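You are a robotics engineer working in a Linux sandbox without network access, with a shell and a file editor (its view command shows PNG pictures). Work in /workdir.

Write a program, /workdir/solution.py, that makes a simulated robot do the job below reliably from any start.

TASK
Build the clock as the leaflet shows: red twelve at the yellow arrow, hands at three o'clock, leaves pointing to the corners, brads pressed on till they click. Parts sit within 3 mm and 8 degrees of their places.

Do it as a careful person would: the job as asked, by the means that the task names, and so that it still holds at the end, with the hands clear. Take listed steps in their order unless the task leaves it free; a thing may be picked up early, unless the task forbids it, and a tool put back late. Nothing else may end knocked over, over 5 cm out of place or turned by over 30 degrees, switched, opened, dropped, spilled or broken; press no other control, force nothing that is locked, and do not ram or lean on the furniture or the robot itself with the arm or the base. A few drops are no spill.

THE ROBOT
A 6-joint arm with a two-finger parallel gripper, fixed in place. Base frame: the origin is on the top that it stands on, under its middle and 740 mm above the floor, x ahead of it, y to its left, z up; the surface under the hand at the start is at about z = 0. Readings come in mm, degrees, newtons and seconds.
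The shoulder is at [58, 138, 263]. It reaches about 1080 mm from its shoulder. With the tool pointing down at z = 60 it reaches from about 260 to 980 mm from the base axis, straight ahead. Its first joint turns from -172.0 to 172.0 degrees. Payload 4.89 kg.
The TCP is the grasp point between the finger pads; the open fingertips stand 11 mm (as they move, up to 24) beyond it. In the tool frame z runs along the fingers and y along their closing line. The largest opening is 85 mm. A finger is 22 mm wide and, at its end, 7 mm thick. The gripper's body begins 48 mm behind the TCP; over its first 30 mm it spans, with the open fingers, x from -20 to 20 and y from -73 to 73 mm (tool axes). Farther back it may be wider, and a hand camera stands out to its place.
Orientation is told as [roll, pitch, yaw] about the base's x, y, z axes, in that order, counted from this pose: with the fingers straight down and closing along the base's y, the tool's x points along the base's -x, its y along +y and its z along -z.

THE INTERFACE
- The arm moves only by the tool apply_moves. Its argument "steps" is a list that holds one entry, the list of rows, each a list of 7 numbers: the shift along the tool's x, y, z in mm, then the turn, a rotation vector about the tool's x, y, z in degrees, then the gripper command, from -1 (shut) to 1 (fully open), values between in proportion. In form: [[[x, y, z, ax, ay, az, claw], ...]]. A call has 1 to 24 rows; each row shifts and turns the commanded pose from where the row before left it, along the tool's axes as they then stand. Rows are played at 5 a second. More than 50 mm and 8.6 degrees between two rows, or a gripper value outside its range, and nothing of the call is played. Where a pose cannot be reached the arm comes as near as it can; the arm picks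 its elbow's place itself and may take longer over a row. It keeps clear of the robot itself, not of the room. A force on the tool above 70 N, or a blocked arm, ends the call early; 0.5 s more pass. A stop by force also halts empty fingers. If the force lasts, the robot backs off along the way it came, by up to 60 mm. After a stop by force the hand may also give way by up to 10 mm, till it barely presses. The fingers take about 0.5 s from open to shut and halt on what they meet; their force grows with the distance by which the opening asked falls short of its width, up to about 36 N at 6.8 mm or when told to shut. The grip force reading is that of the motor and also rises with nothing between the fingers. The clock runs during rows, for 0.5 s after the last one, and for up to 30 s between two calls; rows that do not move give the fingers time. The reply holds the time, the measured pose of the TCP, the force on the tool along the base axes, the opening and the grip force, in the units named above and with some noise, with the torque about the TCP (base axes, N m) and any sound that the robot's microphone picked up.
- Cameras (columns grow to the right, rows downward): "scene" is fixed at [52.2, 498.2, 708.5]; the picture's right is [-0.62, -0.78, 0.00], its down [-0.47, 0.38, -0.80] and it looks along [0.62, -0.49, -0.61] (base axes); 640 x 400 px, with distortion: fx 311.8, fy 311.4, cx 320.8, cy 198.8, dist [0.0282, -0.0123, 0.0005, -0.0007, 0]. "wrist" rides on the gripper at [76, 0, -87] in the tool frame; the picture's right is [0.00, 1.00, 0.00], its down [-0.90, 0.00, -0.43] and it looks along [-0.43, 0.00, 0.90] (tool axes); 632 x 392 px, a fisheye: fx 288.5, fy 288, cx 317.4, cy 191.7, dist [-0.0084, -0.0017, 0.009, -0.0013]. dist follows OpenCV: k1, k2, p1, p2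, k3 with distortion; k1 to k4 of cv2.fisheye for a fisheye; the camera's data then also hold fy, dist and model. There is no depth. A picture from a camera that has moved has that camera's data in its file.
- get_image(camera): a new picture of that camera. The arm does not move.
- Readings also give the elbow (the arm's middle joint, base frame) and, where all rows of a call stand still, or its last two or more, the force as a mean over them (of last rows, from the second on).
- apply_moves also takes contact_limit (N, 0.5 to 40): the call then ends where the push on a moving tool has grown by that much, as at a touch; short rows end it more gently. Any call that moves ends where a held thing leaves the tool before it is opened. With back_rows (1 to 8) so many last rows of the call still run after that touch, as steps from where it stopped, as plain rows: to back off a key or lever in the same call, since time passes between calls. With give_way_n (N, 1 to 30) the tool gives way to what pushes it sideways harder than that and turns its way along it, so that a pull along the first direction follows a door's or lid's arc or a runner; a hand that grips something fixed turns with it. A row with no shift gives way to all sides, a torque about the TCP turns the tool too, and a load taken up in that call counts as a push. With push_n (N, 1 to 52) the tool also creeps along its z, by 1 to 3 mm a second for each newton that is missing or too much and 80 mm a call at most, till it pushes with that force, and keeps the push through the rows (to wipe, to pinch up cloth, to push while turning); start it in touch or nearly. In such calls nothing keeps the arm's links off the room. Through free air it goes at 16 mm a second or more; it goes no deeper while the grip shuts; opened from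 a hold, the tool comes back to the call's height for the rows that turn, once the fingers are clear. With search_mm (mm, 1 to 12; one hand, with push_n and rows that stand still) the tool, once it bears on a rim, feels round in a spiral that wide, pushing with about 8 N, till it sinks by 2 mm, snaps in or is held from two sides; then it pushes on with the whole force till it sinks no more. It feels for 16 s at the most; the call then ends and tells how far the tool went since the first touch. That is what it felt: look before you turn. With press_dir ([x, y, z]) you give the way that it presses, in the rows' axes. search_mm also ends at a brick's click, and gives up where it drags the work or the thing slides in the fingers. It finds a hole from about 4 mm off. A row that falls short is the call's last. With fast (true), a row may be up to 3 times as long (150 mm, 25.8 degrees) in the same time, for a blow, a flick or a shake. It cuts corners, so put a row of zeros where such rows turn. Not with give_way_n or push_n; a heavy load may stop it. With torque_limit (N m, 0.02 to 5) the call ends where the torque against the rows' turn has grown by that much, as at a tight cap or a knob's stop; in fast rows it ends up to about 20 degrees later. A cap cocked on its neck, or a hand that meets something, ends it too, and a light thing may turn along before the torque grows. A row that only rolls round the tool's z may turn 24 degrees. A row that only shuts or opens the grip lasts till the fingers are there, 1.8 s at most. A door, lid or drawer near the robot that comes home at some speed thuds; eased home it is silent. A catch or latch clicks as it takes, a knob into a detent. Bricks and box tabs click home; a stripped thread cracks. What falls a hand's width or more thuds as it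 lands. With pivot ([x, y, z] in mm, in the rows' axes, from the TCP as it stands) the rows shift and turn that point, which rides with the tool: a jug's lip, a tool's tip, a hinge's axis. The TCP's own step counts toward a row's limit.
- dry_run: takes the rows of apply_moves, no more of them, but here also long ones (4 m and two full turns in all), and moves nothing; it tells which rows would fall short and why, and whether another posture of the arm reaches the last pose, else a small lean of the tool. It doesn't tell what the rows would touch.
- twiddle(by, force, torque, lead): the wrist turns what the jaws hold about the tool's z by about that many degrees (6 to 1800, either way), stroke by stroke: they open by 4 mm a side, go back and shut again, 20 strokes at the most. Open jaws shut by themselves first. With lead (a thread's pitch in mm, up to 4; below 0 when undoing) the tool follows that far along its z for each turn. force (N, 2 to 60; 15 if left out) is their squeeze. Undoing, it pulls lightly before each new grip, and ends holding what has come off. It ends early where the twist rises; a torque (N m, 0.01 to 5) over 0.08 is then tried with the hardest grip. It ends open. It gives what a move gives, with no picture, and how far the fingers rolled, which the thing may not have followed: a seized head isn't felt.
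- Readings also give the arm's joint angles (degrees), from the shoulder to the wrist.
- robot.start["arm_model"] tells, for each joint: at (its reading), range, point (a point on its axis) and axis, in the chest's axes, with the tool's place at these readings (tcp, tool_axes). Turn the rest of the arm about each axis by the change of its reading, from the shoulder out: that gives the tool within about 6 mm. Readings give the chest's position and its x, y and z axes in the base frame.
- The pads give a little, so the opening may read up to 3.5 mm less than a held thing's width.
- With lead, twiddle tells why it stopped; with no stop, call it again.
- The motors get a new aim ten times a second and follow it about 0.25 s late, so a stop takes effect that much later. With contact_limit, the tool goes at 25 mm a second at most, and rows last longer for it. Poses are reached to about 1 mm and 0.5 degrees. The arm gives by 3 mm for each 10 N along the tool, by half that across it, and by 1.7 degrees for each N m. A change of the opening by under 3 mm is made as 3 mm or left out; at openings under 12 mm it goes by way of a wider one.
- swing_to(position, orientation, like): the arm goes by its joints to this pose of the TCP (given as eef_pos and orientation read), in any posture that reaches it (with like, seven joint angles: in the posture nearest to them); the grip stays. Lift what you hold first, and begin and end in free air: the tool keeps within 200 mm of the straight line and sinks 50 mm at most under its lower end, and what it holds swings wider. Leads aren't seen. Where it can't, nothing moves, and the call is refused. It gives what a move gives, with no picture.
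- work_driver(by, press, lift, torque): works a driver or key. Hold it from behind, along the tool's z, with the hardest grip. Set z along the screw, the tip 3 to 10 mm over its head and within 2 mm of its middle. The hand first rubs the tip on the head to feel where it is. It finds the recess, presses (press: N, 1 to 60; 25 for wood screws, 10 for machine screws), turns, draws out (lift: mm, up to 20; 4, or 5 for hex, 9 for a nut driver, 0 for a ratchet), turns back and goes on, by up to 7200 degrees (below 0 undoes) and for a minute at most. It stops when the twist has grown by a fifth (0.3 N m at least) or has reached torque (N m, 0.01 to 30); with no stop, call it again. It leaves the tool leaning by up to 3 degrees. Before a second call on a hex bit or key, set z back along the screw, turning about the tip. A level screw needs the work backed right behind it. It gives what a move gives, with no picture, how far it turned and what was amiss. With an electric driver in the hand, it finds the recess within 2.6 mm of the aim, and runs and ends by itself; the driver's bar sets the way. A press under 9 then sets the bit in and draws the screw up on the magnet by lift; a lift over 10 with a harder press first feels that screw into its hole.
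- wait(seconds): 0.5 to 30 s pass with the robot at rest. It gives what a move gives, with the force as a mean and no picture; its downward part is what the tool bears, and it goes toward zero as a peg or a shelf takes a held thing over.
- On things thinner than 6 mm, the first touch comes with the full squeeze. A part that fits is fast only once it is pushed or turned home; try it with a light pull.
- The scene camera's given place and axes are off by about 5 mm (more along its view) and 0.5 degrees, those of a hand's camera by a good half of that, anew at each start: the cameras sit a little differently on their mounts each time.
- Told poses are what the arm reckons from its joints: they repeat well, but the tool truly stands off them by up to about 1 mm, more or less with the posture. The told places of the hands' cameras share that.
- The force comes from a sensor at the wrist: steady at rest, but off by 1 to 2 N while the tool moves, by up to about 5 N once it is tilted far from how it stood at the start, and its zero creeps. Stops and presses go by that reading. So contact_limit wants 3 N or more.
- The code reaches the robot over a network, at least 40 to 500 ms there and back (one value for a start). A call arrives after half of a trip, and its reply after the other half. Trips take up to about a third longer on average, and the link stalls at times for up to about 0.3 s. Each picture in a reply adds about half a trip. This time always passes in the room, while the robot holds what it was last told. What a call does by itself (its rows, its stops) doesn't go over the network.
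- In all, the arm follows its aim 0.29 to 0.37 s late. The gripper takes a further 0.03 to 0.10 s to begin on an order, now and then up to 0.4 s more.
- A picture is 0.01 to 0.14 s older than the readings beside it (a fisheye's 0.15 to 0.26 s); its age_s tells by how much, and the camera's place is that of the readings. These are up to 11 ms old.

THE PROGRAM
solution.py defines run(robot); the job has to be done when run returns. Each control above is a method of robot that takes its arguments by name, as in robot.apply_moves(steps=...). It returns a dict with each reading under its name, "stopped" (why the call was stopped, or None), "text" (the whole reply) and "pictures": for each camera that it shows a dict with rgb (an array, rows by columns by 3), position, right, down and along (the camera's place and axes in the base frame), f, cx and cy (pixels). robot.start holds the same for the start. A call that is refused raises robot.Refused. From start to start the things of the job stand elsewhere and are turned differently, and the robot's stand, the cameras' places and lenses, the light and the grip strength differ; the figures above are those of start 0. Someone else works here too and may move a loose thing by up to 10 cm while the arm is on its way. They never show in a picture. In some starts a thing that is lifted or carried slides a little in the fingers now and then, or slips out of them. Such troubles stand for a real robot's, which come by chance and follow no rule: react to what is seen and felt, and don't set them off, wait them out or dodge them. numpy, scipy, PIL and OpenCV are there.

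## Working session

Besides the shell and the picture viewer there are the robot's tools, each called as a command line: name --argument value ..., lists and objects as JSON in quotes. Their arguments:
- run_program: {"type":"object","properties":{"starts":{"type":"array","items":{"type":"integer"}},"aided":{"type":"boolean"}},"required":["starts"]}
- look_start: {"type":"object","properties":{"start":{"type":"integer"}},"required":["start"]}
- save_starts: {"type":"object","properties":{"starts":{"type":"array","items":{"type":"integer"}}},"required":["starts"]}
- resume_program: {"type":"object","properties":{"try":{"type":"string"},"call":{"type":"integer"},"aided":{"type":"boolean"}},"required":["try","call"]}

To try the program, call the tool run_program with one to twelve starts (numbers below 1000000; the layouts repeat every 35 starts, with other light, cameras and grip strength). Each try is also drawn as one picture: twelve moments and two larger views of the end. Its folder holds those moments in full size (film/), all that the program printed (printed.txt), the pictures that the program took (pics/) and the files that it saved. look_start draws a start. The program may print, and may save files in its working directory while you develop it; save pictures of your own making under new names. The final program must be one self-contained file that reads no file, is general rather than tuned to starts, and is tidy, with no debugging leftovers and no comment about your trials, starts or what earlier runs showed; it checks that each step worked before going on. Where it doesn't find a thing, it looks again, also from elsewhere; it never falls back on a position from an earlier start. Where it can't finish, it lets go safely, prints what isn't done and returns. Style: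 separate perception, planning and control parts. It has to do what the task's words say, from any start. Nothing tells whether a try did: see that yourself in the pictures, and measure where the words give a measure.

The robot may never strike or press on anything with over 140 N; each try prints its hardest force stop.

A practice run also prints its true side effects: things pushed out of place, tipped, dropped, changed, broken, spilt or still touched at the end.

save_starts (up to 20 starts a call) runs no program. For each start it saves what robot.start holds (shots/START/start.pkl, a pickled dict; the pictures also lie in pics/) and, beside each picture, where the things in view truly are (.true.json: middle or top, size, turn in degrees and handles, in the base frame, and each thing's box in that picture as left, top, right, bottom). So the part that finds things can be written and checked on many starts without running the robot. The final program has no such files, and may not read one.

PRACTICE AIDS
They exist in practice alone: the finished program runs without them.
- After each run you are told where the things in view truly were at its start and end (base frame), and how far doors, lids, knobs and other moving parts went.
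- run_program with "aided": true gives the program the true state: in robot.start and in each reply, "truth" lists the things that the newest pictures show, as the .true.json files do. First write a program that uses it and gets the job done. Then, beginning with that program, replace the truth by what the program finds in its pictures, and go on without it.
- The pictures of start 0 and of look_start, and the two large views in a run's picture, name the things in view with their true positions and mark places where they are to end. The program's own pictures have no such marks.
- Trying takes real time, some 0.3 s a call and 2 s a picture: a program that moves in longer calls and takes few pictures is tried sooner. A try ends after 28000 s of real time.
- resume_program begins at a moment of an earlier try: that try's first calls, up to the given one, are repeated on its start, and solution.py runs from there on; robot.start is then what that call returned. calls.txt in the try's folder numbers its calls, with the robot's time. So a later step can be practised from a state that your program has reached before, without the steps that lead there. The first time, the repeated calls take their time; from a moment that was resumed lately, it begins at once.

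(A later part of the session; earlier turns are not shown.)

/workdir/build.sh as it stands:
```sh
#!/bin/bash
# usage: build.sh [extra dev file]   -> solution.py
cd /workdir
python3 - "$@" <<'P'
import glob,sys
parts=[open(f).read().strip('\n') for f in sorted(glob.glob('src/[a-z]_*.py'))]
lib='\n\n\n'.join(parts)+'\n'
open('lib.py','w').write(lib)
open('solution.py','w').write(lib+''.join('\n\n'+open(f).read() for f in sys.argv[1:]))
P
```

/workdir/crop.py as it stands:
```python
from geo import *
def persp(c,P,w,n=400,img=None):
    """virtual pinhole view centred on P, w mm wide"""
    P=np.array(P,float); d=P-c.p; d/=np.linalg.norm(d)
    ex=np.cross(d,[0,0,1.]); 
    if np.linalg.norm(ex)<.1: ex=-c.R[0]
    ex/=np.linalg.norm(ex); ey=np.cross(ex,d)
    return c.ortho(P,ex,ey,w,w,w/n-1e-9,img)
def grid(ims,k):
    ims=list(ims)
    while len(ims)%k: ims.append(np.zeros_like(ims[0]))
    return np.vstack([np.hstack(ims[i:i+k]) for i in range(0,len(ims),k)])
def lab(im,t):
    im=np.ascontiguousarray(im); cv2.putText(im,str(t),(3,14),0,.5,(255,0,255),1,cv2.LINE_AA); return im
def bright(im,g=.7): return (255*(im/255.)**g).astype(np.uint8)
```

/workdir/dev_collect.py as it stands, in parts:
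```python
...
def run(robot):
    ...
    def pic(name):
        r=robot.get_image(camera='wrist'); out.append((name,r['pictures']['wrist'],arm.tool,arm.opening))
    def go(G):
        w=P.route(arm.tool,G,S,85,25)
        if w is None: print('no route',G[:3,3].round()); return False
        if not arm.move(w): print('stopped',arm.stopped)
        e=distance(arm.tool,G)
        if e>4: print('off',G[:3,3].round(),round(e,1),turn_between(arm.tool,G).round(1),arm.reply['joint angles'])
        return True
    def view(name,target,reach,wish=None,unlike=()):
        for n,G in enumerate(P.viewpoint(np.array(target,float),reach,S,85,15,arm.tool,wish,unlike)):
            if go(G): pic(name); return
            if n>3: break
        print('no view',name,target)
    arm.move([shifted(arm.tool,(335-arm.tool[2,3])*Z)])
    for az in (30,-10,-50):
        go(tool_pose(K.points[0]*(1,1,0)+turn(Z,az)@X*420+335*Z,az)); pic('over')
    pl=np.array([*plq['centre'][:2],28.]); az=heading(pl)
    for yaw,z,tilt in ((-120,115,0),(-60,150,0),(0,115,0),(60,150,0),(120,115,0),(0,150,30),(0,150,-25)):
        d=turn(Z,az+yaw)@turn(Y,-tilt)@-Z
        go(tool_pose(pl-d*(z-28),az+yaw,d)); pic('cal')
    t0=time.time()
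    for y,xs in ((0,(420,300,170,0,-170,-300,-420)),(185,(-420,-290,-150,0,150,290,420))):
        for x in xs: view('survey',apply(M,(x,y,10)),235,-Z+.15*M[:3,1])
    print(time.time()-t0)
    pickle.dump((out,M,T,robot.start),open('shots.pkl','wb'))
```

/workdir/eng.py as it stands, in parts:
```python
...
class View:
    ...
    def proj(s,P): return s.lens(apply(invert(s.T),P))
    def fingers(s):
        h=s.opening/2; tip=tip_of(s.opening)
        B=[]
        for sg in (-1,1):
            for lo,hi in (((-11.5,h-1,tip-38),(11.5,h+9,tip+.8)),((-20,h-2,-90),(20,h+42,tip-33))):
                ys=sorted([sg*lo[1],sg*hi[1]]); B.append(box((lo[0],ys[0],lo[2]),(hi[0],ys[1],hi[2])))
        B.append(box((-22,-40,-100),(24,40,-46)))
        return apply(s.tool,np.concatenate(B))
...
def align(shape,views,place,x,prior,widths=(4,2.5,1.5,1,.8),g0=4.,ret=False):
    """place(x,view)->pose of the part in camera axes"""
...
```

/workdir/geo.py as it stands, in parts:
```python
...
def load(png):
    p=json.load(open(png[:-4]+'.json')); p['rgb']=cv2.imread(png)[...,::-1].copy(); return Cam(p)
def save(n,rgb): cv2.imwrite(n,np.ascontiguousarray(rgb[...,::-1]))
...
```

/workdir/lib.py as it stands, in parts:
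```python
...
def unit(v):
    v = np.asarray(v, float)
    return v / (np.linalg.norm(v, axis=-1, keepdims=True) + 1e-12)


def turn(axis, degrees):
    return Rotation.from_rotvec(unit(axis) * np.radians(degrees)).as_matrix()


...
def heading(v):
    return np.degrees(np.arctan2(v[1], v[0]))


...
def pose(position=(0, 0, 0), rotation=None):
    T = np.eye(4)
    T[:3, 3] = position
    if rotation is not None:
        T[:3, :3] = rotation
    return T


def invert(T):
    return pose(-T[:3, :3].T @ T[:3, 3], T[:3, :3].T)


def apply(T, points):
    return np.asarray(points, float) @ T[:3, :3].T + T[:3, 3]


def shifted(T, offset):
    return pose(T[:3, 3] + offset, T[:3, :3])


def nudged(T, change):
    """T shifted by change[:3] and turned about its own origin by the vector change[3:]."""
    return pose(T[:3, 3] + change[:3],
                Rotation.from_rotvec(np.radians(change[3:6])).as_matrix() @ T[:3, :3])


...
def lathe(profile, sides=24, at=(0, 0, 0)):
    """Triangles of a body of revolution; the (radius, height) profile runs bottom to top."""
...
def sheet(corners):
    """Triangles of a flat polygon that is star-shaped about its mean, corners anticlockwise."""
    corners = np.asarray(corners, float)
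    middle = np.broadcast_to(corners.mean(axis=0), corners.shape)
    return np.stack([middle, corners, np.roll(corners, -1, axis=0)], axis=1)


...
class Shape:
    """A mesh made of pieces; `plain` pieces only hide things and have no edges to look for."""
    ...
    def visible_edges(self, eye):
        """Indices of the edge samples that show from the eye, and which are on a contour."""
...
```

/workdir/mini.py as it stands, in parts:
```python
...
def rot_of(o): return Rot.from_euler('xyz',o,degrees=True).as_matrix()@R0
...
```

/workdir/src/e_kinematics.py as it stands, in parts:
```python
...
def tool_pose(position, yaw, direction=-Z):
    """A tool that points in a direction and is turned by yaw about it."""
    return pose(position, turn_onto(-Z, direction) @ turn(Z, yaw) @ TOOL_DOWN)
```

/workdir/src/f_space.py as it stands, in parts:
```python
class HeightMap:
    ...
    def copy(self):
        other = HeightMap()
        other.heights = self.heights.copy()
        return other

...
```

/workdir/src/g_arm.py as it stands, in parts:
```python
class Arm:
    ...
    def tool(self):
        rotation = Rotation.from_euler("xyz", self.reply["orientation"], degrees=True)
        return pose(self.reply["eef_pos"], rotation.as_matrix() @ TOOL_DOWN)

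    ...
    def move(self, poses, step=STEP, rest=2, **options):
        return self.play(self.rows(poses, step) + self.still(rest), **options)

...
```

run_program --starts '[5,10]' --aided true

```text
start 5: the program ran to its end; ended at 86 s after 48 calls; force stops 0; side effects: none; picture: runs/007_start5/film.png
truly, at the start (base frame, mm): clock plaque middle [442.0, 53.0, 35.0], turned -135.0 degrees; cream dial ring middle [283.0, -120.0, 12.0], turned -95.0 degrees; short hour hand middle [565.0, 218.0, 13.0], turned -45.0 degrees; long minute hand middle [631.0, 285.0, 12.0], turned -45.0 degrees; gold gear middle [682.0, 95.0, 14.0], turned -135.0 degrees; teal gear middle [610.0, 147.0, 14.0], turned -55.0 degrees; orange gear middle [779.0, 153.0, 14.0], turned 36.0 degrees; wooden bobbin middle [765.0, 344.0, 7.0], turned -43.0 degrees; white gear middle [878.0, 163.0, 6.0], turned -150.0 degrees; wooden bobbin middle [725.0, 98.0, 15.0], turned 142.0 degrees; red cast flower middle [385.0, -216.0, 28.0], turned -135.0 degrees; yellow cast flower middle [264.0, -341.0, 24.0], turned 88.0 degrees; red cast flower middle [381.0, -341.0, 16.0], turned 171.0 degrees; blue cast flower middle [435.0, -166.0, 28.0], turned -135.0 degrees; green leaf sprig middle [173.0, -193.0, 26.0], turned 135.0 degrees; green leaf sprig middle [212.0, -294.0, 22.0], turned -44.0 degrees
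truly, at the end (base frame, mm): clock plaque middle [442.0, 53.0, 35.0], turned -135.0 degrees; cream dial ring middle [283.0, -120.0, 12.0], turned -95.0 degrees; short hour hand middle [565.0, 218.0, 13.0], turned -45.0 degrees; long minute hand middle [631.0, 285.0, 12.0], turned -45.0 degrees; gold gear middle [682.0, 95.0, 14.0], turned -135.0 degrees; teal gear middle [610.0, 147.0, 14.0], turned -55.0 degrees; orange gear middle [779.0, 153.0, 14.0], turned 36.0 degrees; wooden bobbin middle [765.0, 344.0, 7.0], turned -43.0 degrees; white gear middle [878.0, 163.0, 6.0], turned -150.0 degrees; wooden bobbin middle [725.0, 98.0, 15.0], turned 142.0 degrees; red cast flower middle [385.0, -216.0, 28.0], turned -135.0 degrees; yellow cast flower middle [264.0, -341.0, 24.0], turned 88.0 degrees; red cast flower middle [381.0, -341.0, 16.0], turned 171.0 degrees; blue cast flower middle [435.0, -166.0, 28.0], turned -135.0 degrees; green leaf sprig middle [173.0, -193.0, 26.0], turned 135.0 degrees; green leaf sprig middle [212.0, -294.0, 22.0], turned -44.0 degrees
no route [381.  46. 134.]
42.84658074378967

start 10: the program ran to its end; ended at 88 s after 49 calls; force stops 0; side effects: none; picture: runs/007_start10/film.png
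truly, at the start (base frame, mm): clock plaque middle [450.0, -275.0, 35.0], turned -180.0 degrees; cream dial ring middle [215.0, -285.0, 12.0], turned -140.0 degrees; short hour hand middle [654.0, -245.0, 13.0], turned -90.0 degrees; long minute hand middle [748.0, -245.0, 12.0], turned -90.0 degrees; gold gear middle [650.0, -415.0, 14.0], turned -180.0 degrees; teal gear middle [673.0, -283.0, 14.0], turned -175.0 degrees; orange gear middle [879.0, -446.0, 12.0], turned 35.0 degrees; wooden bobbin middle [777.0, -343.0, 15.0], turned 58.0 degrees; white gear middle [798.0, -271.0, 14.0], turned 106.0 degrees; wooden bobbin middle [718.0, -507.0, 7.0], turned -41.0 degrees; red cast flower middle [203.0, -490.0, 13.0], turned 123.0 degrees; yellow cast flower middle [66.0, -527.0, 16.0], turned 153.0 degrees; red cast flower middle [32.0, -509.0, 16.0], turned -76.0 degrees; blue cast flower middle [339.0, -436.0, 24.0], turned -22.0 degrees; green leaf sprig middle [86.0, -259.0, 26.0], turned 90.0 degrees; green leaf sprig middle [105.0, -532.0, 14.0], turned -70.0 degrees
truly, at the end (base frame, mm): clock plaque middle [450.0, -275.0, 35.0], turned -180.0 degrees; cream dial ring middle [215.0, -285.0, 12.0], turned -140.0 degrees; short hour hand middle [654.0, -245.0, 13.0], turned -90.0 degrees; long minute hand middle [748.0, -245.0, 12.0], turned -90.0 degrees; gold gear middle [650.0, -415.0, 14.0], turned -180.0 degrees; teal gear middle [673.0, -283.0, 14.0], turned -175.0 degrees; orange gear middle [879.0, -446.0, 12.0], turned 35.0 degrees; wooden bobbin middle [777.0, -343.0, 15.0], turned 58.0 degrees; white gear middle [798.0, -271.0, 14.0], turned 106.0 degrees; wooden bobbin middle [718.0, -507.0, 7.0], turned -41.0 degrees; red cast flower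 middle [203.0, -490.0, 13.0], turned 123.0 degrees; yellow cast flower middle [66.0, -527.0, 16.0], turned 153.0 degrees; red cast flower middle [32.0, -509.0, 16.0], turned -76.0 degrees; blue cast flower middle [339.0, -436.0, 24.0], turned -22.0 degrees; green leaf sprig middle [86.0, -259.0, 26.0], turned 90.0 degrees; green leaf sprig middle [105.0, -532.0, 14.0], turned -70.0 degrees
43.330241203308105
```

```bash
cd /workdir; cat > t.py <<'E'
from eng import *
from crop import save,bright
import pickle
def mosaic(V,M,x0,x1,y0,y1,res,z):
    Xs,Ys=np.meshgrid(np.arange(x0,x1,res),np.arange(y1,y0,-res)); P=apply(M,np.stack([Xs,Ys,np.full(Xs.shape,z)],-1))
    best=np.full(Xs.shape,1e9); out=np.zeros(Xs.shape+(3,),np.uint8)
    for v in V:
        uv=v.proj(P).astype(np.float32); m=np.zeros((392,632),np.uint8); cv2.circle(m,(317,192),300,1,-1)
        for t in v.proj(v.fingers()): cv2.fillConvexPoly(m,t.round().astype(np.int32),0)
        m[300:]=0; m=cv2.erode(m,np.ones((7,7)),borderValue=0)
        ok=cv2.remap(m,uv,None,cv2.INTER_NEAREST)>0
        d=np.where(ok,np.linalg.norm(P-v.T[:3,3],axis=-1),1e9); im=cv2.remap(v.rgb,uv,None,cv2.INTER_LINEAR)
        w=d<best; out[w]=im[w]; best[w]=d[w]
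    return out
ims=[]
for r in ('007_start5','007_start10'):
    o,M,T,st=pickle.load(open(f'runs/{r}/shots.pkl','rb'))
    ims.append(mosaic([View(*x[1:]) for x in o if x[0] in('survey',)],M,-520,520,-180,320,.7,8))
save('v/a.png',np.vstack(ims))
E
python3 t.py
```

```text
(no output)
```

View /workdir/v/a.png

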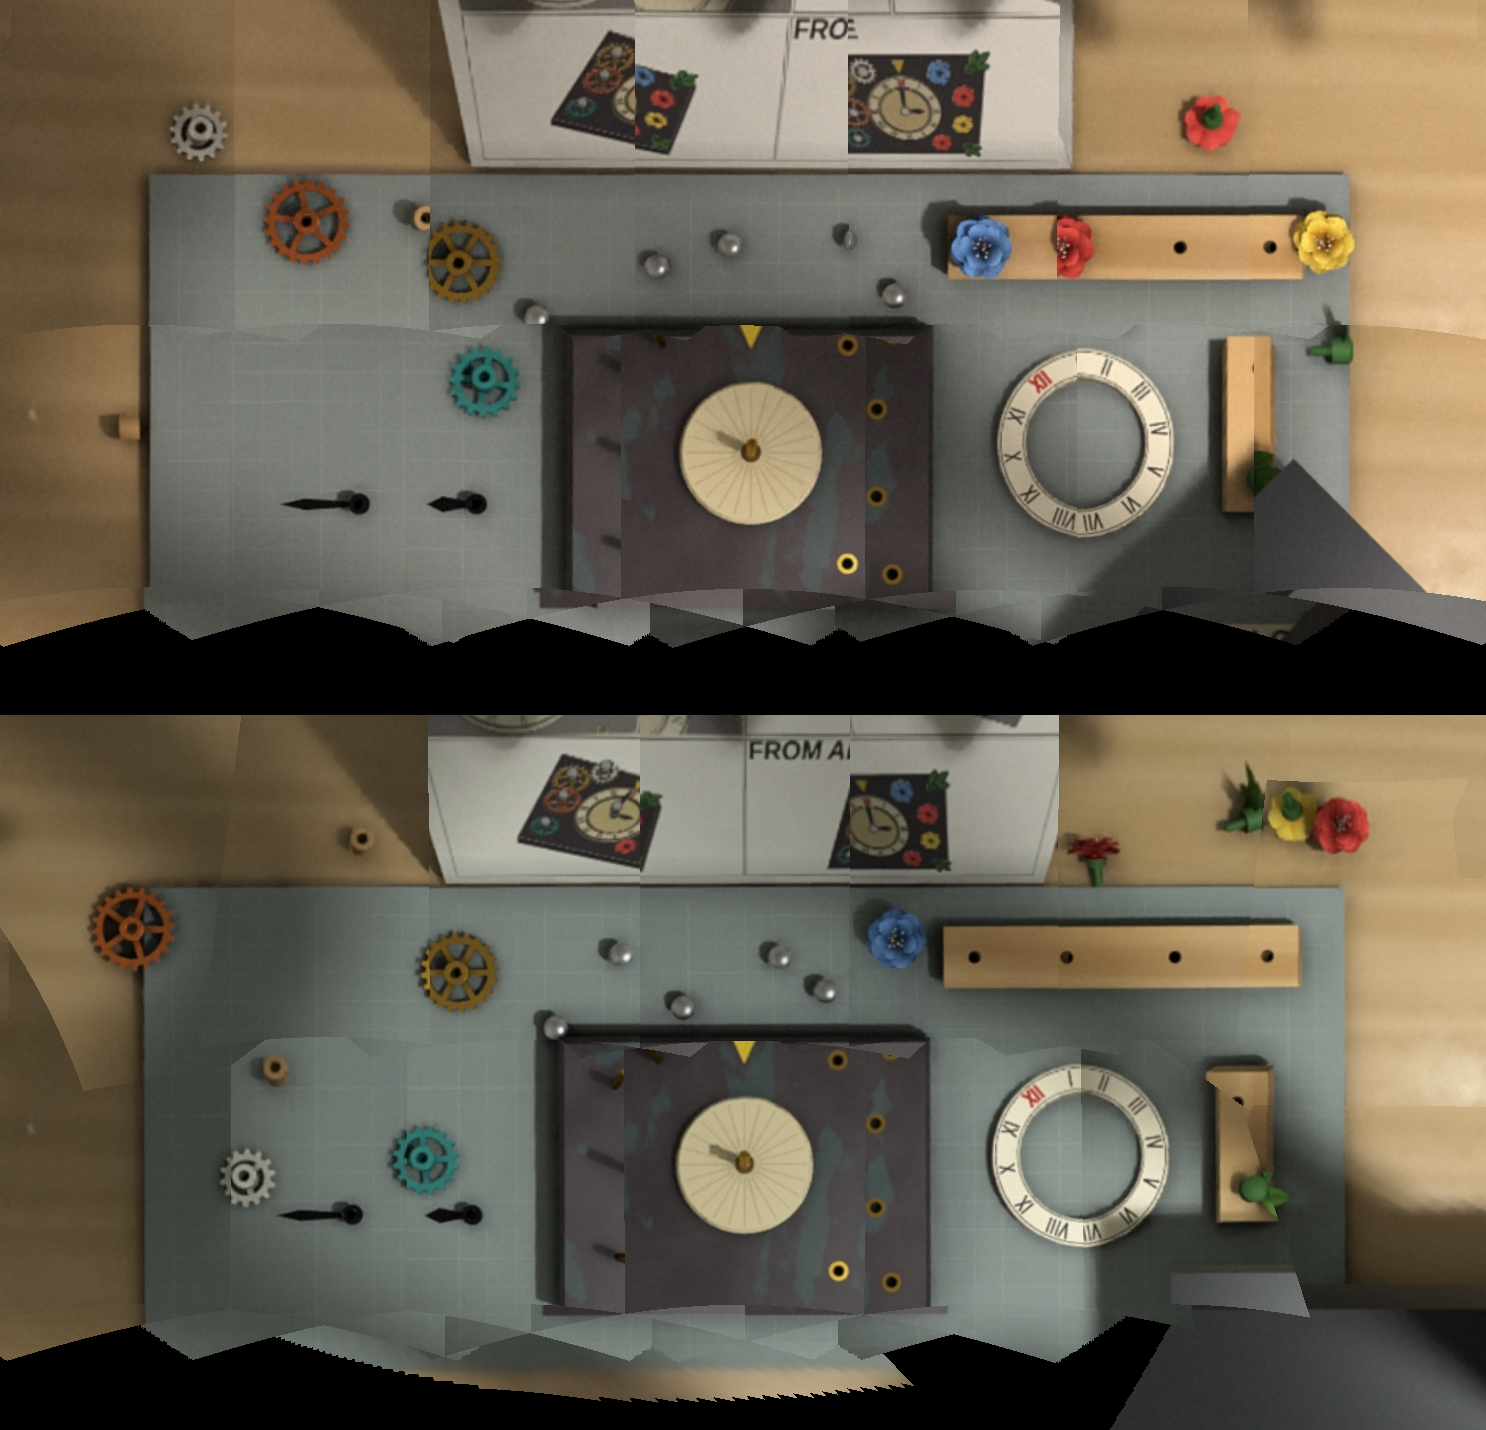

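```bash
cd /workdir; ls . src runs; python3 - <<'E'
s=open('dev_collect.py').read()
head=s[:s.index("    arm.move([shifted(arm.tool,(335")]
open('dev_head.py','w').write(head)
open('dev_orbit.py','w').write(head+'''    arm.move([shifted(arm.tool,(335-arm.tool[2,3])*Z)])
    pl=np.array([*plq['centre'][:2],28.]); az=heading(pl)
    for yaw,z,tilt in ((-120,115,0),(-60,150,0),(0,115,0),(60,150,0),(120,115,0),(0,150,30),(90,150,25),(-90,150,25)):
        d=turn(Z,az+yaw)@turn(Y,-tilt)@-Z
        if go(tool_pose(pl-d*(z-28),az+yaw,d)): pic('cal')
    S.heights[S.heights==45]=34; S._widened.clear()
    def orbit(name,p,n=6,el=(50,15)):
        for k in range(n):
            a=360*k/n-170; e=el[k%2]
            view(name,p,150,turn(Z,a)@turn(Y,-e)@-Z)
    for i,t in enumerate(T):
        nm=t['name']
        if 'leaf' in nm: orbit(nm+str(i),t['centre'],8,(50,35))
        elif 'flower' in nm and (t['tilt']>5 or 'blue' in nm): orbit(nm+str(i),t['centre'],6,(50,25))
    for y,xs in ((-30,(420,300,170,0,-170,-300,-420)),(185,(-420,-290,-150,0,150,290,420))):
        for x in xs: view('survey',apply(M,(x,y,10)),235,-Z+.15*M[:3,1])
    pickle.dump((out,M,T,robot.start),open('shots.pkl','wb'))
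''')
E
./build.sh dev_orbit.py
```

```text
.:
build.sh
cal1.py
crop.py
dev_collect.py
eng.py
geo.py
lib.py
mini.py
pics
runs
shots
solution.py
src
start0
t.py
tl.py
v

runs:
003_start0
004_start0
005_start0
006_start4
007_start10
007_start5

src:
a_geometry.py
b_hand.py
e_kinematics.py
f_space.py
g_arm.py
```

run_program --starts '[0,28]' --aided true

```text
start 0: the program ran to its end; ended at 205 s after 93 calls; force stops 0; side effects: none; picture: runs/008_start0/film.png
truly, at the start (base frame, mm): clock plaque middle [477.0, 88.0, 35.0], turned -135.0 degrees; cream dial ring middle [318.0, -85.0, 12.0], turned -95.0 degrees; short hour hand middle [600.0, 253.0, 13.0], turned -45.0 degrees; long minute hand middle [667.0, 320.0, 12.0], turned -45.0 degrees; gold gear middle [718.0, 131.0, 14.0], turned -135.0 degrees; teal gear middle [654.0, 194.0, 14.0], turned -135.0 degrees; orange gear middle [935.0, 229.0, 10.0], turned -53.0 degrees; wooden bobbin middle [822.0, 325.0, 15.0], turned -94.0 degrees; white gear middle [788.0, 125.0, 14.0], turned -36.0 degrees; wooden bobbin middle [779.0, 258.0, 15.0], turned -85.0 degrees; red cast flower middle [421.0, -180.0, 28.0], turned -135.0 degrees; yellow cast flower middle [326.0, -356.0, 16.0], turned -49.0 degrees; red cast flower middle [458.0, -240.0, 16.0], turned -134.0 degrees; blue cast flower middle [497.0, -111.0, 18.0], turned -89.0 degrees; green leaf sprig middle [236.0, 85.0, 12.0], turned -71.0 degrees; green leaf sprig middle [422.0, -306.0, 14.0], turned 5.0 degrees
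truly, at the end (base frame, mm): clock plaque middle [477.0, 88.0, 35.0], turned -135.0 degrees; cream dial ring middle [318.0, -85.0, 12.0], turned -95.0 degrees; short hour hand middle [600.0, 253.0, 13.0], turned -45.0 degrees; long minute hand middle [667.0, 320.0, 12.0], turned -45.0 degrees; gold gear middle [718.0, 131.0, 14.0], turned -135.0 degrees; teal gear middle [654.0, 194.0, 14.0], turned -135.0 degrees; orange gear middle [935.0, 229.0, 10.0], turned -53.0 degrees; wooden bobbin middle [822.0, 325.0, 15.0], turned -94.0 degrees; white gear middle [788.0, 125.0, 14.0], turned -36.0 degrees; wooden bobbin middle [779.0, 258.0, 15.0], turned -85.0 degrees; red cast flower middle [421.0, -180.0, 28.0], turned -135.0 degrees; yellow cast flower middle [326.0, -356.0, 16.0], turned -49.0 degrees; red cast flower middle [458.0, -240.0, 16.0], turned -134.0 degrees; blue cast flower middle [497.0, -111.0, 18.0], turned -89.0 degrees; green leaf sprig middle [236.0, 85.0, 12.0], turned -71.0 degrees; green leaf sprig middle [422.0, -306.0, 14.0], turned 5.0 degrees
no route [417.  77. 134.]

start 28: the program ran to its end; ended at 215 s after 109 calls; force stops 0; side effects: none; picture: runs/008_start28/film.png
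truly, at the start (base frame, mm): clock plaque middle [442.0, 53.0, 35.0], turned -135.0 degrees; cream dial ring middle [283.0, -120.0, 12.0], turned -95.0 degrees; short hour hand middle [565.0, 218.0, 13.0], turned -45.0 degrees; long minute hand middle [631.0, 285.0, 12.0], turned -45.0 degrees; gold gear middle [682.0, 95.0, 14.0], turned -135.0 degrees; teal gear middle [618.0, 171.0, 14.0], turned -129.0 degrees; orange gear middle [841.0, 181.0, 14.0], turned -163.0 degrees; wooden bobbin middle [815.0, 109.0, 7.0], turned 154.0 degrees; white gear middle [752.0, 95.0, 14.0], turned -44.0 degrees; wooden bobbin middle [804.0, 267.0, 15.0], turned 57.0 degrees; red cast flower middle [422.0, -292.0, 16.0], turned 178.0 degrees; yellow cast flower middle [231.0, -386.0, 16.0], turned -153.0 degrees; red cast flower middle [359.0, -327.0, 16.0], turned 119.0 degrees; blue cast flower middle [471.0, -145.0, 19.0], turned -60.0 degrees; green leaf sprig middle [173.0, -193.0, 26.0], turned 135.0 degrees; green leaf sprig middle [212.0, -268.0, 15.0], turned 96.0 degrees
truly, at the end (base frame, mm): clock plaque middle [442.0, 53.0, 35.0], turned -135.0 degrees; cream dial ring middle [283.0, -120.0, 12.0], turned -95.0 degrees; short hour hand middle [565.0, 218.0, 13.0], turned -45.0 degrees; long minute hand middle [631.0, 285.0, 12.0], turned -45.0 degrees; gold gear middle [682.0, 95.0, 14.0], turned -135.0 degrees; teal gear middle [618.0, 171.0, 14.0], turned -129.0 degrees; orange gear middle [841.0, 181.0, 14.0], turned -163.0 degrees; wooden bobbin middle [815.0, 109.0, 7.0], turned 154.0 degrees; white gear middle [752.0, 95.0, 14.0], turned -44.0 degrees; wooden bobbin middle [804.0, 267.0, 15.0], turned 57.0 degrees; red cast flower middle [422.0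, -292.0, 16.0], turned 178.0 degrees; yellow cast flower middle [231.0, -386.0, 16.0], turned -153.0 degrees; red cast flower middle [359.0, -327.0, 16.0], turned 119.0 degrees; blue cast flower middle [471.0, -145.0, 19.0], turned -60.0 degrees; green leaf sprig middle [173.0, -193.0, 26.0], turned 135.0 degrees; green leaf sprig middle [212.0, -268.0, 15.0], turned 96.0 degrees
no route [381.  46. 134.]
off [ 202. -285.   91.] 7.8 [ -0.8  -5.4 -13.5] [-77.6, 13.6, 0.0, 159.2, 187.4, 103.1, 54.2]
```

```bash
cd /workdir; cat > data.py <<'E'
from eng import *
from crop import save,bright,grid,lab
import pickle,os
eyes=np.array([[60,67.6,0],[98,27,0],[98,-27,0],[60,-67.6,0],[108,-74.6,0],[108,74.6,0]],float)
def eyelet(at,ri=3.5,ro=6.25): return lathe([(ro,0),(ri,0)],16,at)
PLQ=Shape([eyelet(e) for e in eyes]+[lathe([(43,6),(0,6)],64),sheet([(-130,-95,0),(130,-95,0),(130,95,0),(-130,95,0)])],spacing=3)
def load(r):
    o,M,T,st=pickle.load(open(f'runs/{r}/shots.pkl','rb'))
    V={}
    for x in o: V.setdefault(x[0],[]).append(View(*x[1:]))
    plq=[t for t in T if t['name'].startswith('clock')][0]
    P0=pose([*plq['centre'][:2],28],turn(Z,plq['yaw']))
    def place(x,v): return invert(v.told@nudged(np.eye(4),x[6:12]))@nudged(P0,x[:6])
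    x,sc=align(PLQ,V['cal'],place,np.zeros(12),[5,5,5,.2,.2,2,4,4,4,.5,.5,.5],widths=(8,6,4,2.5,1.5,1,.8))
    print(r,x.round(2),round(sc,2))
    for L in V.values():
        for v in L: v.T=v.told@nudged(np.eye(4),x[6:12])
    return V,M,T,nudged(P0,x[:6])
def crop(v,P,w,n=300,draw=()):
    P=np.array(P,float); d=unit(P-v.T[:3,3]); ex=np.cross(d,Z); ex=unit(ex if np.linalg.norm(ex)>.05 else -v.T[:3,0]); ey=np.cross(ex,d)
    a=(np.arange(n)+.5)/n*w-w/2; G=P+a[None,:,None]*ex-a[:,None,None]*ey
    im=bright(cv2.remap(v.rgb,v.proj(G).astype(np.float32),None,cv2.INTER_CUBIC)).copy()
    for sh,T in draw:
        e=v.T[:3,3]; Q=apply(T,sh.points[sh.visible_edges(apply(invert(T),e))[0]]) if hasattr(sh,'points') else apply(T,sh)
        Q=e+(Q-e)*(((P-e)@d)/((Q-e)@d))[:,None]-P
        for q in Q: cv2.circle(im,(int((q@ex/w+.5)*n*8-4),int((-q@ey/w+.5)*n*8-4)),7,(255,0,255),-1,cv2.LINE_AA,3)
    return im
E
cat > t.py <<'E'
from data import *
ims=[];im2=[]
for r in ('008_start0','008_start28'):
    V,M,T,PL=load(r)
    for i,t in enumerate(T):
        k=t['name']+str(i)
        if k in V:
            print(k,t['tilt'],t['yaw'],t['centre'],t['foot_top_z'])
            (ims if 'leaf' in k else im2).extend([crop(v,t['centre'],64,250) for v in V[k]])
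save('v/a.png',grid(ims,8)); save('v/b.png',grid(im2,6))
E
python3 t.py
```

```text
008_start0 [ 0.21 -0.28  0.1  -0.12 -0.12  0.2   1.1  -2.4  -6.94 -0.04  0.21  0.08] 0.79
blue cast flower13 55 -89.0 [497.0, -111.0, 18.0] [-8.0, 45.0]
green leaf sprig14 172 -71.0 [236.0, 85.0, 12.0] [-4.0, 29.0]
green leaf sprig15 90 5.0 [422.0, -306.0, 14.0] [-11.0, 40.0]
008_start28 [ 0.39  0.42 -0.38  0.03 -0.04 -0.17  3.48  0.35  0.1  -0.03 -0.09  0.62] 0.75
yellow cast flower11 180 -153.0 [231.0, -386.0, 16.0] [0.0, 32.0]
blue cast flower13 54 -60.0 [471.0, -145.0, 19.0] [-10.0, 48.0]
green leaf sprig14 0 135.0 [173.0, -193.0, 26.0] [12.0, 40.0]
green leaf sprig15 40 96.0 [212.0, -268.0, 15.0] [-13.0, 42.0]
```

View /workdir/v/a.png

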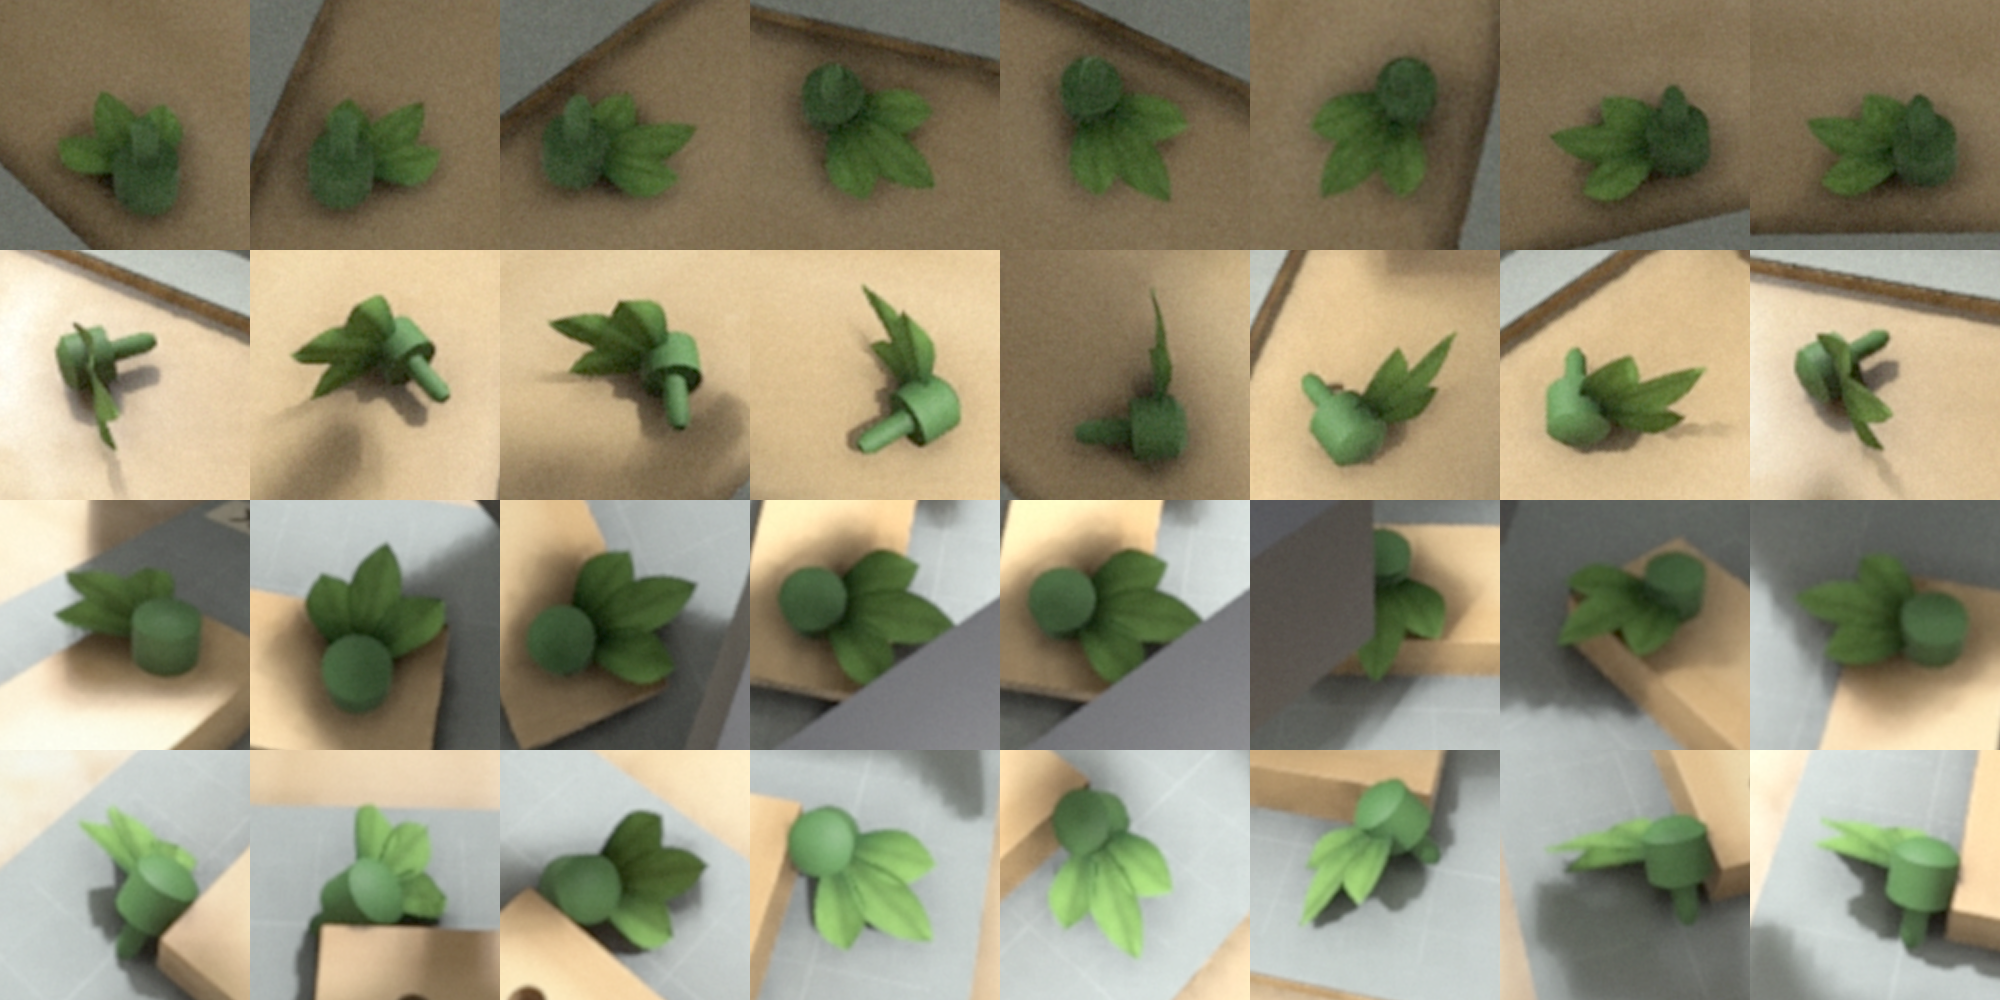

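View /workdir/v/b.png

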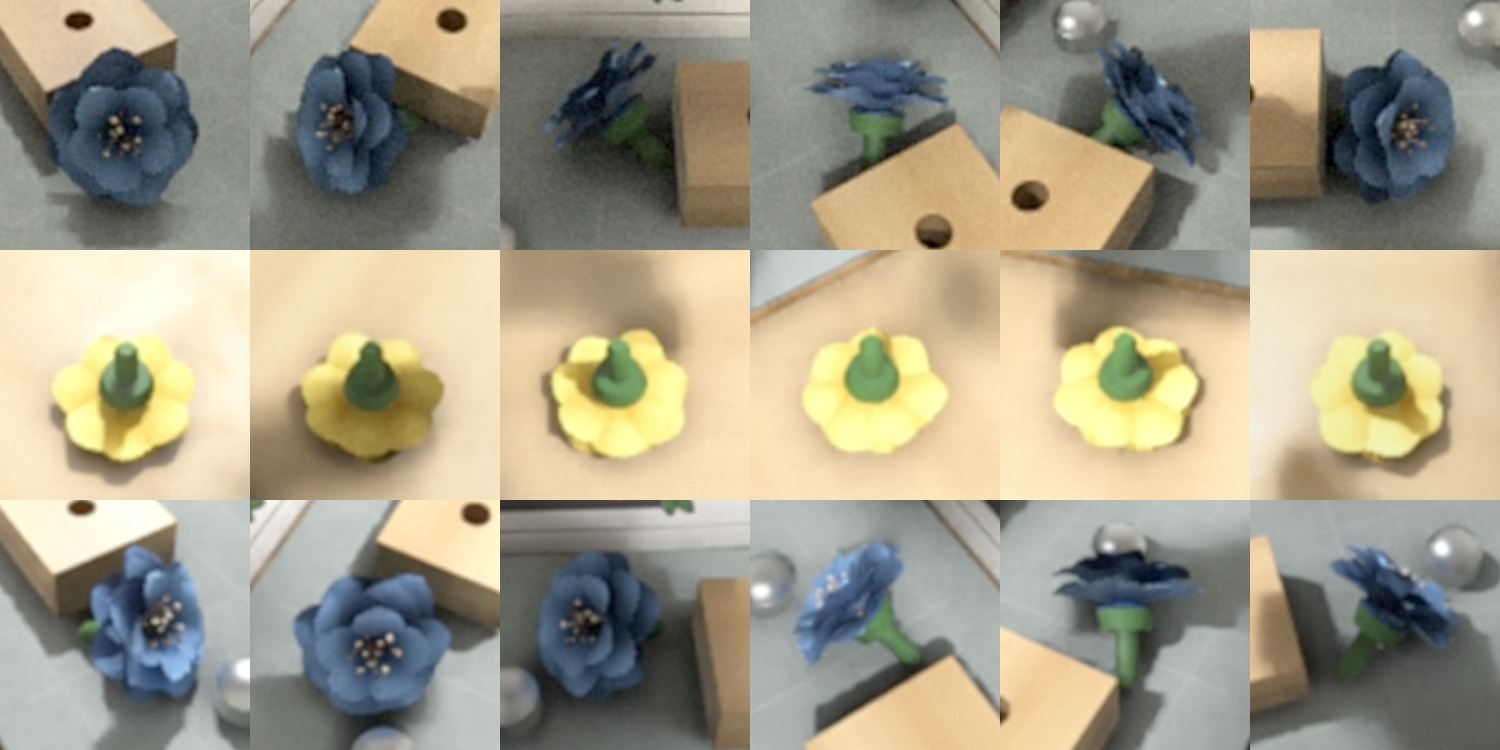

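```bash
cd /workdir
cat > t.py <<'E'
from data import *
from mini import rot_of
o=pickle.load(open('runs/005_start0/shots.pkl','rb'))
V={}
for x in o:
    v=View(x[2],pose(x[4],rot_of(x[5]))); v.T=v.told@nudged(np.eye(4),np.array([1.1,-2.4,-6.94,-.04,.21,.08])); V.setdefault(x[0],[]).append(v)
def ortho(v,o,ex,ey,w,res=.16,step=5):
    n=int(w/res); a=(np.arange(n)+.5)*res-w/2
    G=np.array(o,float)+a[None,:,None]*np.array(ex)-a[:,None,None]*np.array(ey)
    im=bright(cv2.remap(v.rgb,v.proj(G).astype(np.float32),None,cv2.INTER_CUBIC),.6).copy()
    for u in np.arange(-(w//2//step)*step,w/2,step):
        for t in np.arange(-(w//2//step)*step,w/2,step): cv2.circle(im,(int((u+w/2)/res),int((w/2-t)/res)),2 if u==0 or t==0 else 1,(255,0,0) if u==0 or t==0 else (255,0,255),-1)
    return im
ex=np.array([-.7071,-.7071,0]);ey=np.array([.7071,-.7071,0])
ims=[]
for nm,p in (('teal',(654,194,12)),('gold',(718,131,12)),('white',(788,125,12)),('hour',(600,253,13)),('minute',(667,320,13))): ims.append(lab(ortho(V[nm][0],p,ex,ey,64),nm))
def side(v,p,w=32):
    d=unit(np.array(p)-v.T[:3,3]); e=unit(np.cross(d,Z)); return ortho(v,p,e,Z,w,w/400)
ims.append(side(V['arbor'][1],(477,88,50),40)); ims.append(side(V['postB'][1],np.array([477,88,38])+ex*-95+ey*-58))
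ims.append(side(V['brad'][1],(629,18,14))); ims.append(side(V['bobbin'][1],(779,258,14)));ims.append(side(V['hour'][1],(600+.7071*-13.5,253-.7071*13.5,13)))
save('v/a.png',grid(ims,5))
for nm,p,rs,hs in (('teal',(654,194),(8,3.5),(20,20)),('bobbin',(779,258),(8,3.5),(21,21)),('hour',(590.5,243.5),(7,3.5),(17,17))):
  for r0,h in zip(rs,hs):
    print(nm,[(r,*[np.round(a,2).tolist() for a in align(Shape([lathe([(r,0),(0,0)],24)]),V[nm],lambda y,v:invert(v.T)@pose(np.array([*p,h])+y),np.zeros(3),(2,2,2),widths=(2,1.5,1,.6))]) for r in (r0-.4,r0,r0+.4)])
v=V['ring'][0]; save('v/b.png',ortho(v,(318,-85,16),turn(Z,-95)@X,turn(Z,-95)@Y,136,.2))
E
python3 t.py
```

```text
teal [(7.6, [-0.57, 0.22, 0.69], 0.45), (8, [-0.09, 0.27, 0.35], 0.69), (8.4, [0.27, 0.21, 0.12], 0.53)]
teal [(3.1, [-0.0, -0.13, 0.61], 0.57), (3.5, [-0.08, 0.2, 0.59], 0.86), (3.9, [0.04, 0.23, 0.52], 0.64)]
bobbin [(7.6, [-1.35, -0.06, 1.0], 0.46), (8, [-1.0, -0.01, 0.69], 0.78), (8.4, [-0.8, 0.07, 0.54], 0.57)]
bobbin [(3.1, [-1.36, -0.11, 1.14], 0.58), (3.5, [-1.2, -0.17, 1.07], 0.87), (3.9, [-1.01, -0.11, 0.97], 0.59)]
hour [(6.6, [-0.4, 0.27, 0.85], 0.48), (7, [-0.77, 0.26, 0.95], 0.47), (7.4, [-0.33, 0.77, -0.1], 0.38)]
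hour [(3.1, [-0.91, 0.69, 1.53], 0.28), (3.5, [-0.83, 0.37, 1.36], 0.46), (3.9, [-0.9, 0.07, 1.47], 0.41)]
```

View /workdir/v/a.png

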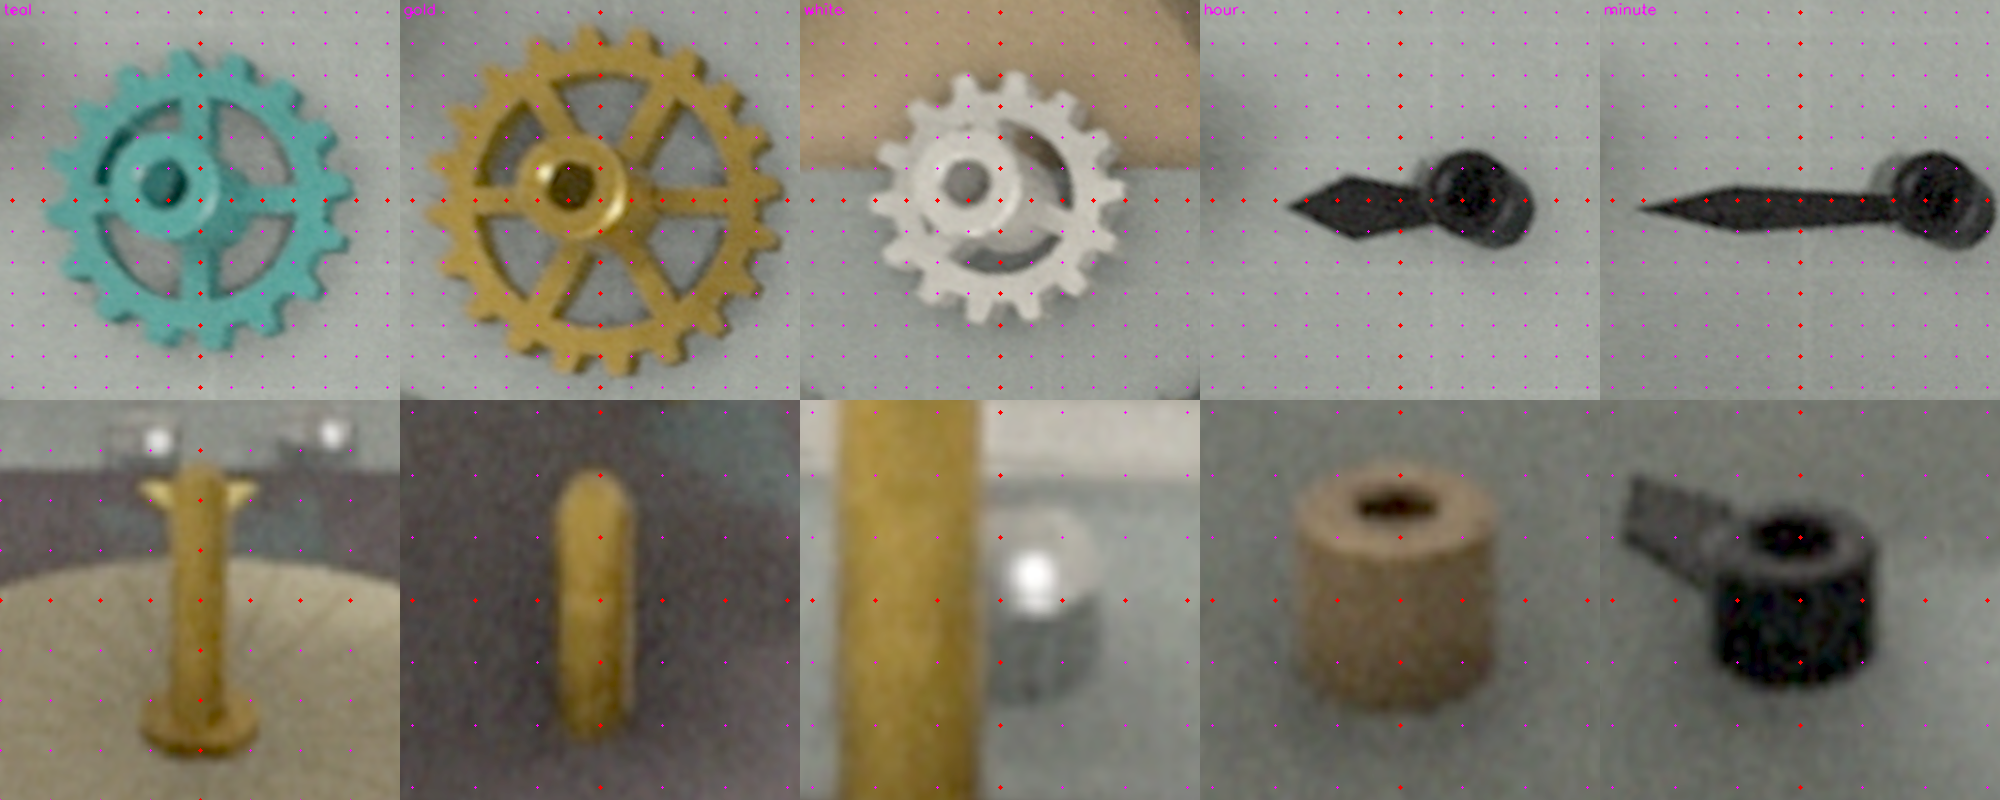

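View /workdir/v/b.png

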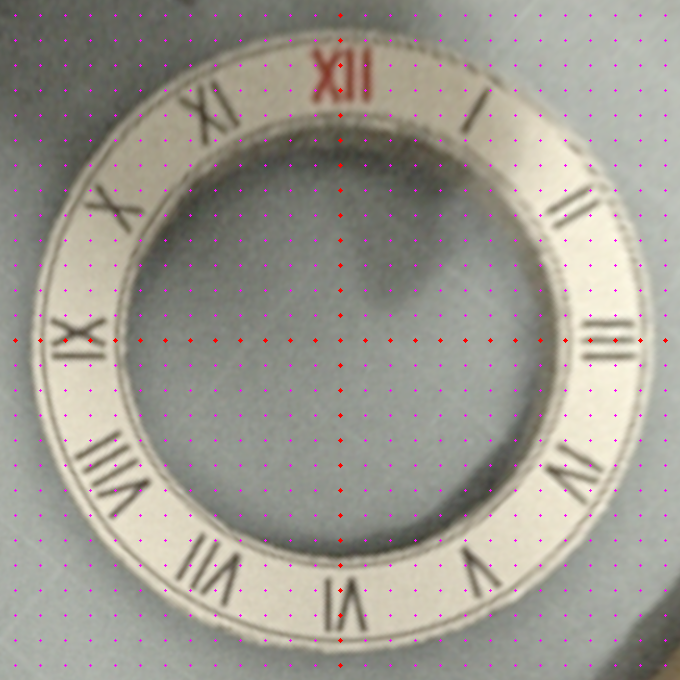

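```bash
cd /workdir; cat dev_head.py > dev_collect.py; cat >> dev_collect.py <<'E'
    arm.move([shifted(arm.tool,(335-arm.tool[2,3])*Z)])
    for az in (30,-10,-50):
        go(tool_pose(K.points[0]*(1,1,0)+turn(Z,az)@X*420+335*Z,az)); pic('over')
    pl=np.array([*plq['centre'][:2],28.]); az=heading(pl)
    for yaw,z,tilt in ((-120,115,0),(-90,150,25),(-40,150,0),(0,150,30),(40,115,0),(90,150,25),(120,115,0)):
        d=turn(Z,az+yaw)@turn(Y,-tilt)@-Z
        if go(tool_pose(pl-d*(z-28),az+yaw,d)): pic('cal')
    for y,xs in ((-70,(300,120,-120,-330)),(70,(-420,-270,-120,120,270,420)),(215,(420,290,150,0,-150,-290,-420))):
        for x in xs: view('survey',apply(M,(x,y,10)),235,-Z+.15*M[:3,1])
    for i,t in enumerate(T):
        if t['tilt']>5 or t['name'].startswith(('wooden','white','cream')):
            c=np.array(t['centre']); view('c%d'%i,c,135)
            if out[-1][0]=='c%d'%i: view('c%d'%i,c,135,None,[c-np.array(out[-1][1]['position'])])
    pickle.dump((out,M,T,robot.start),open('shots.pkl','wb'))
E
./build.sh dev_collect.py
```

```text
(no output)
```

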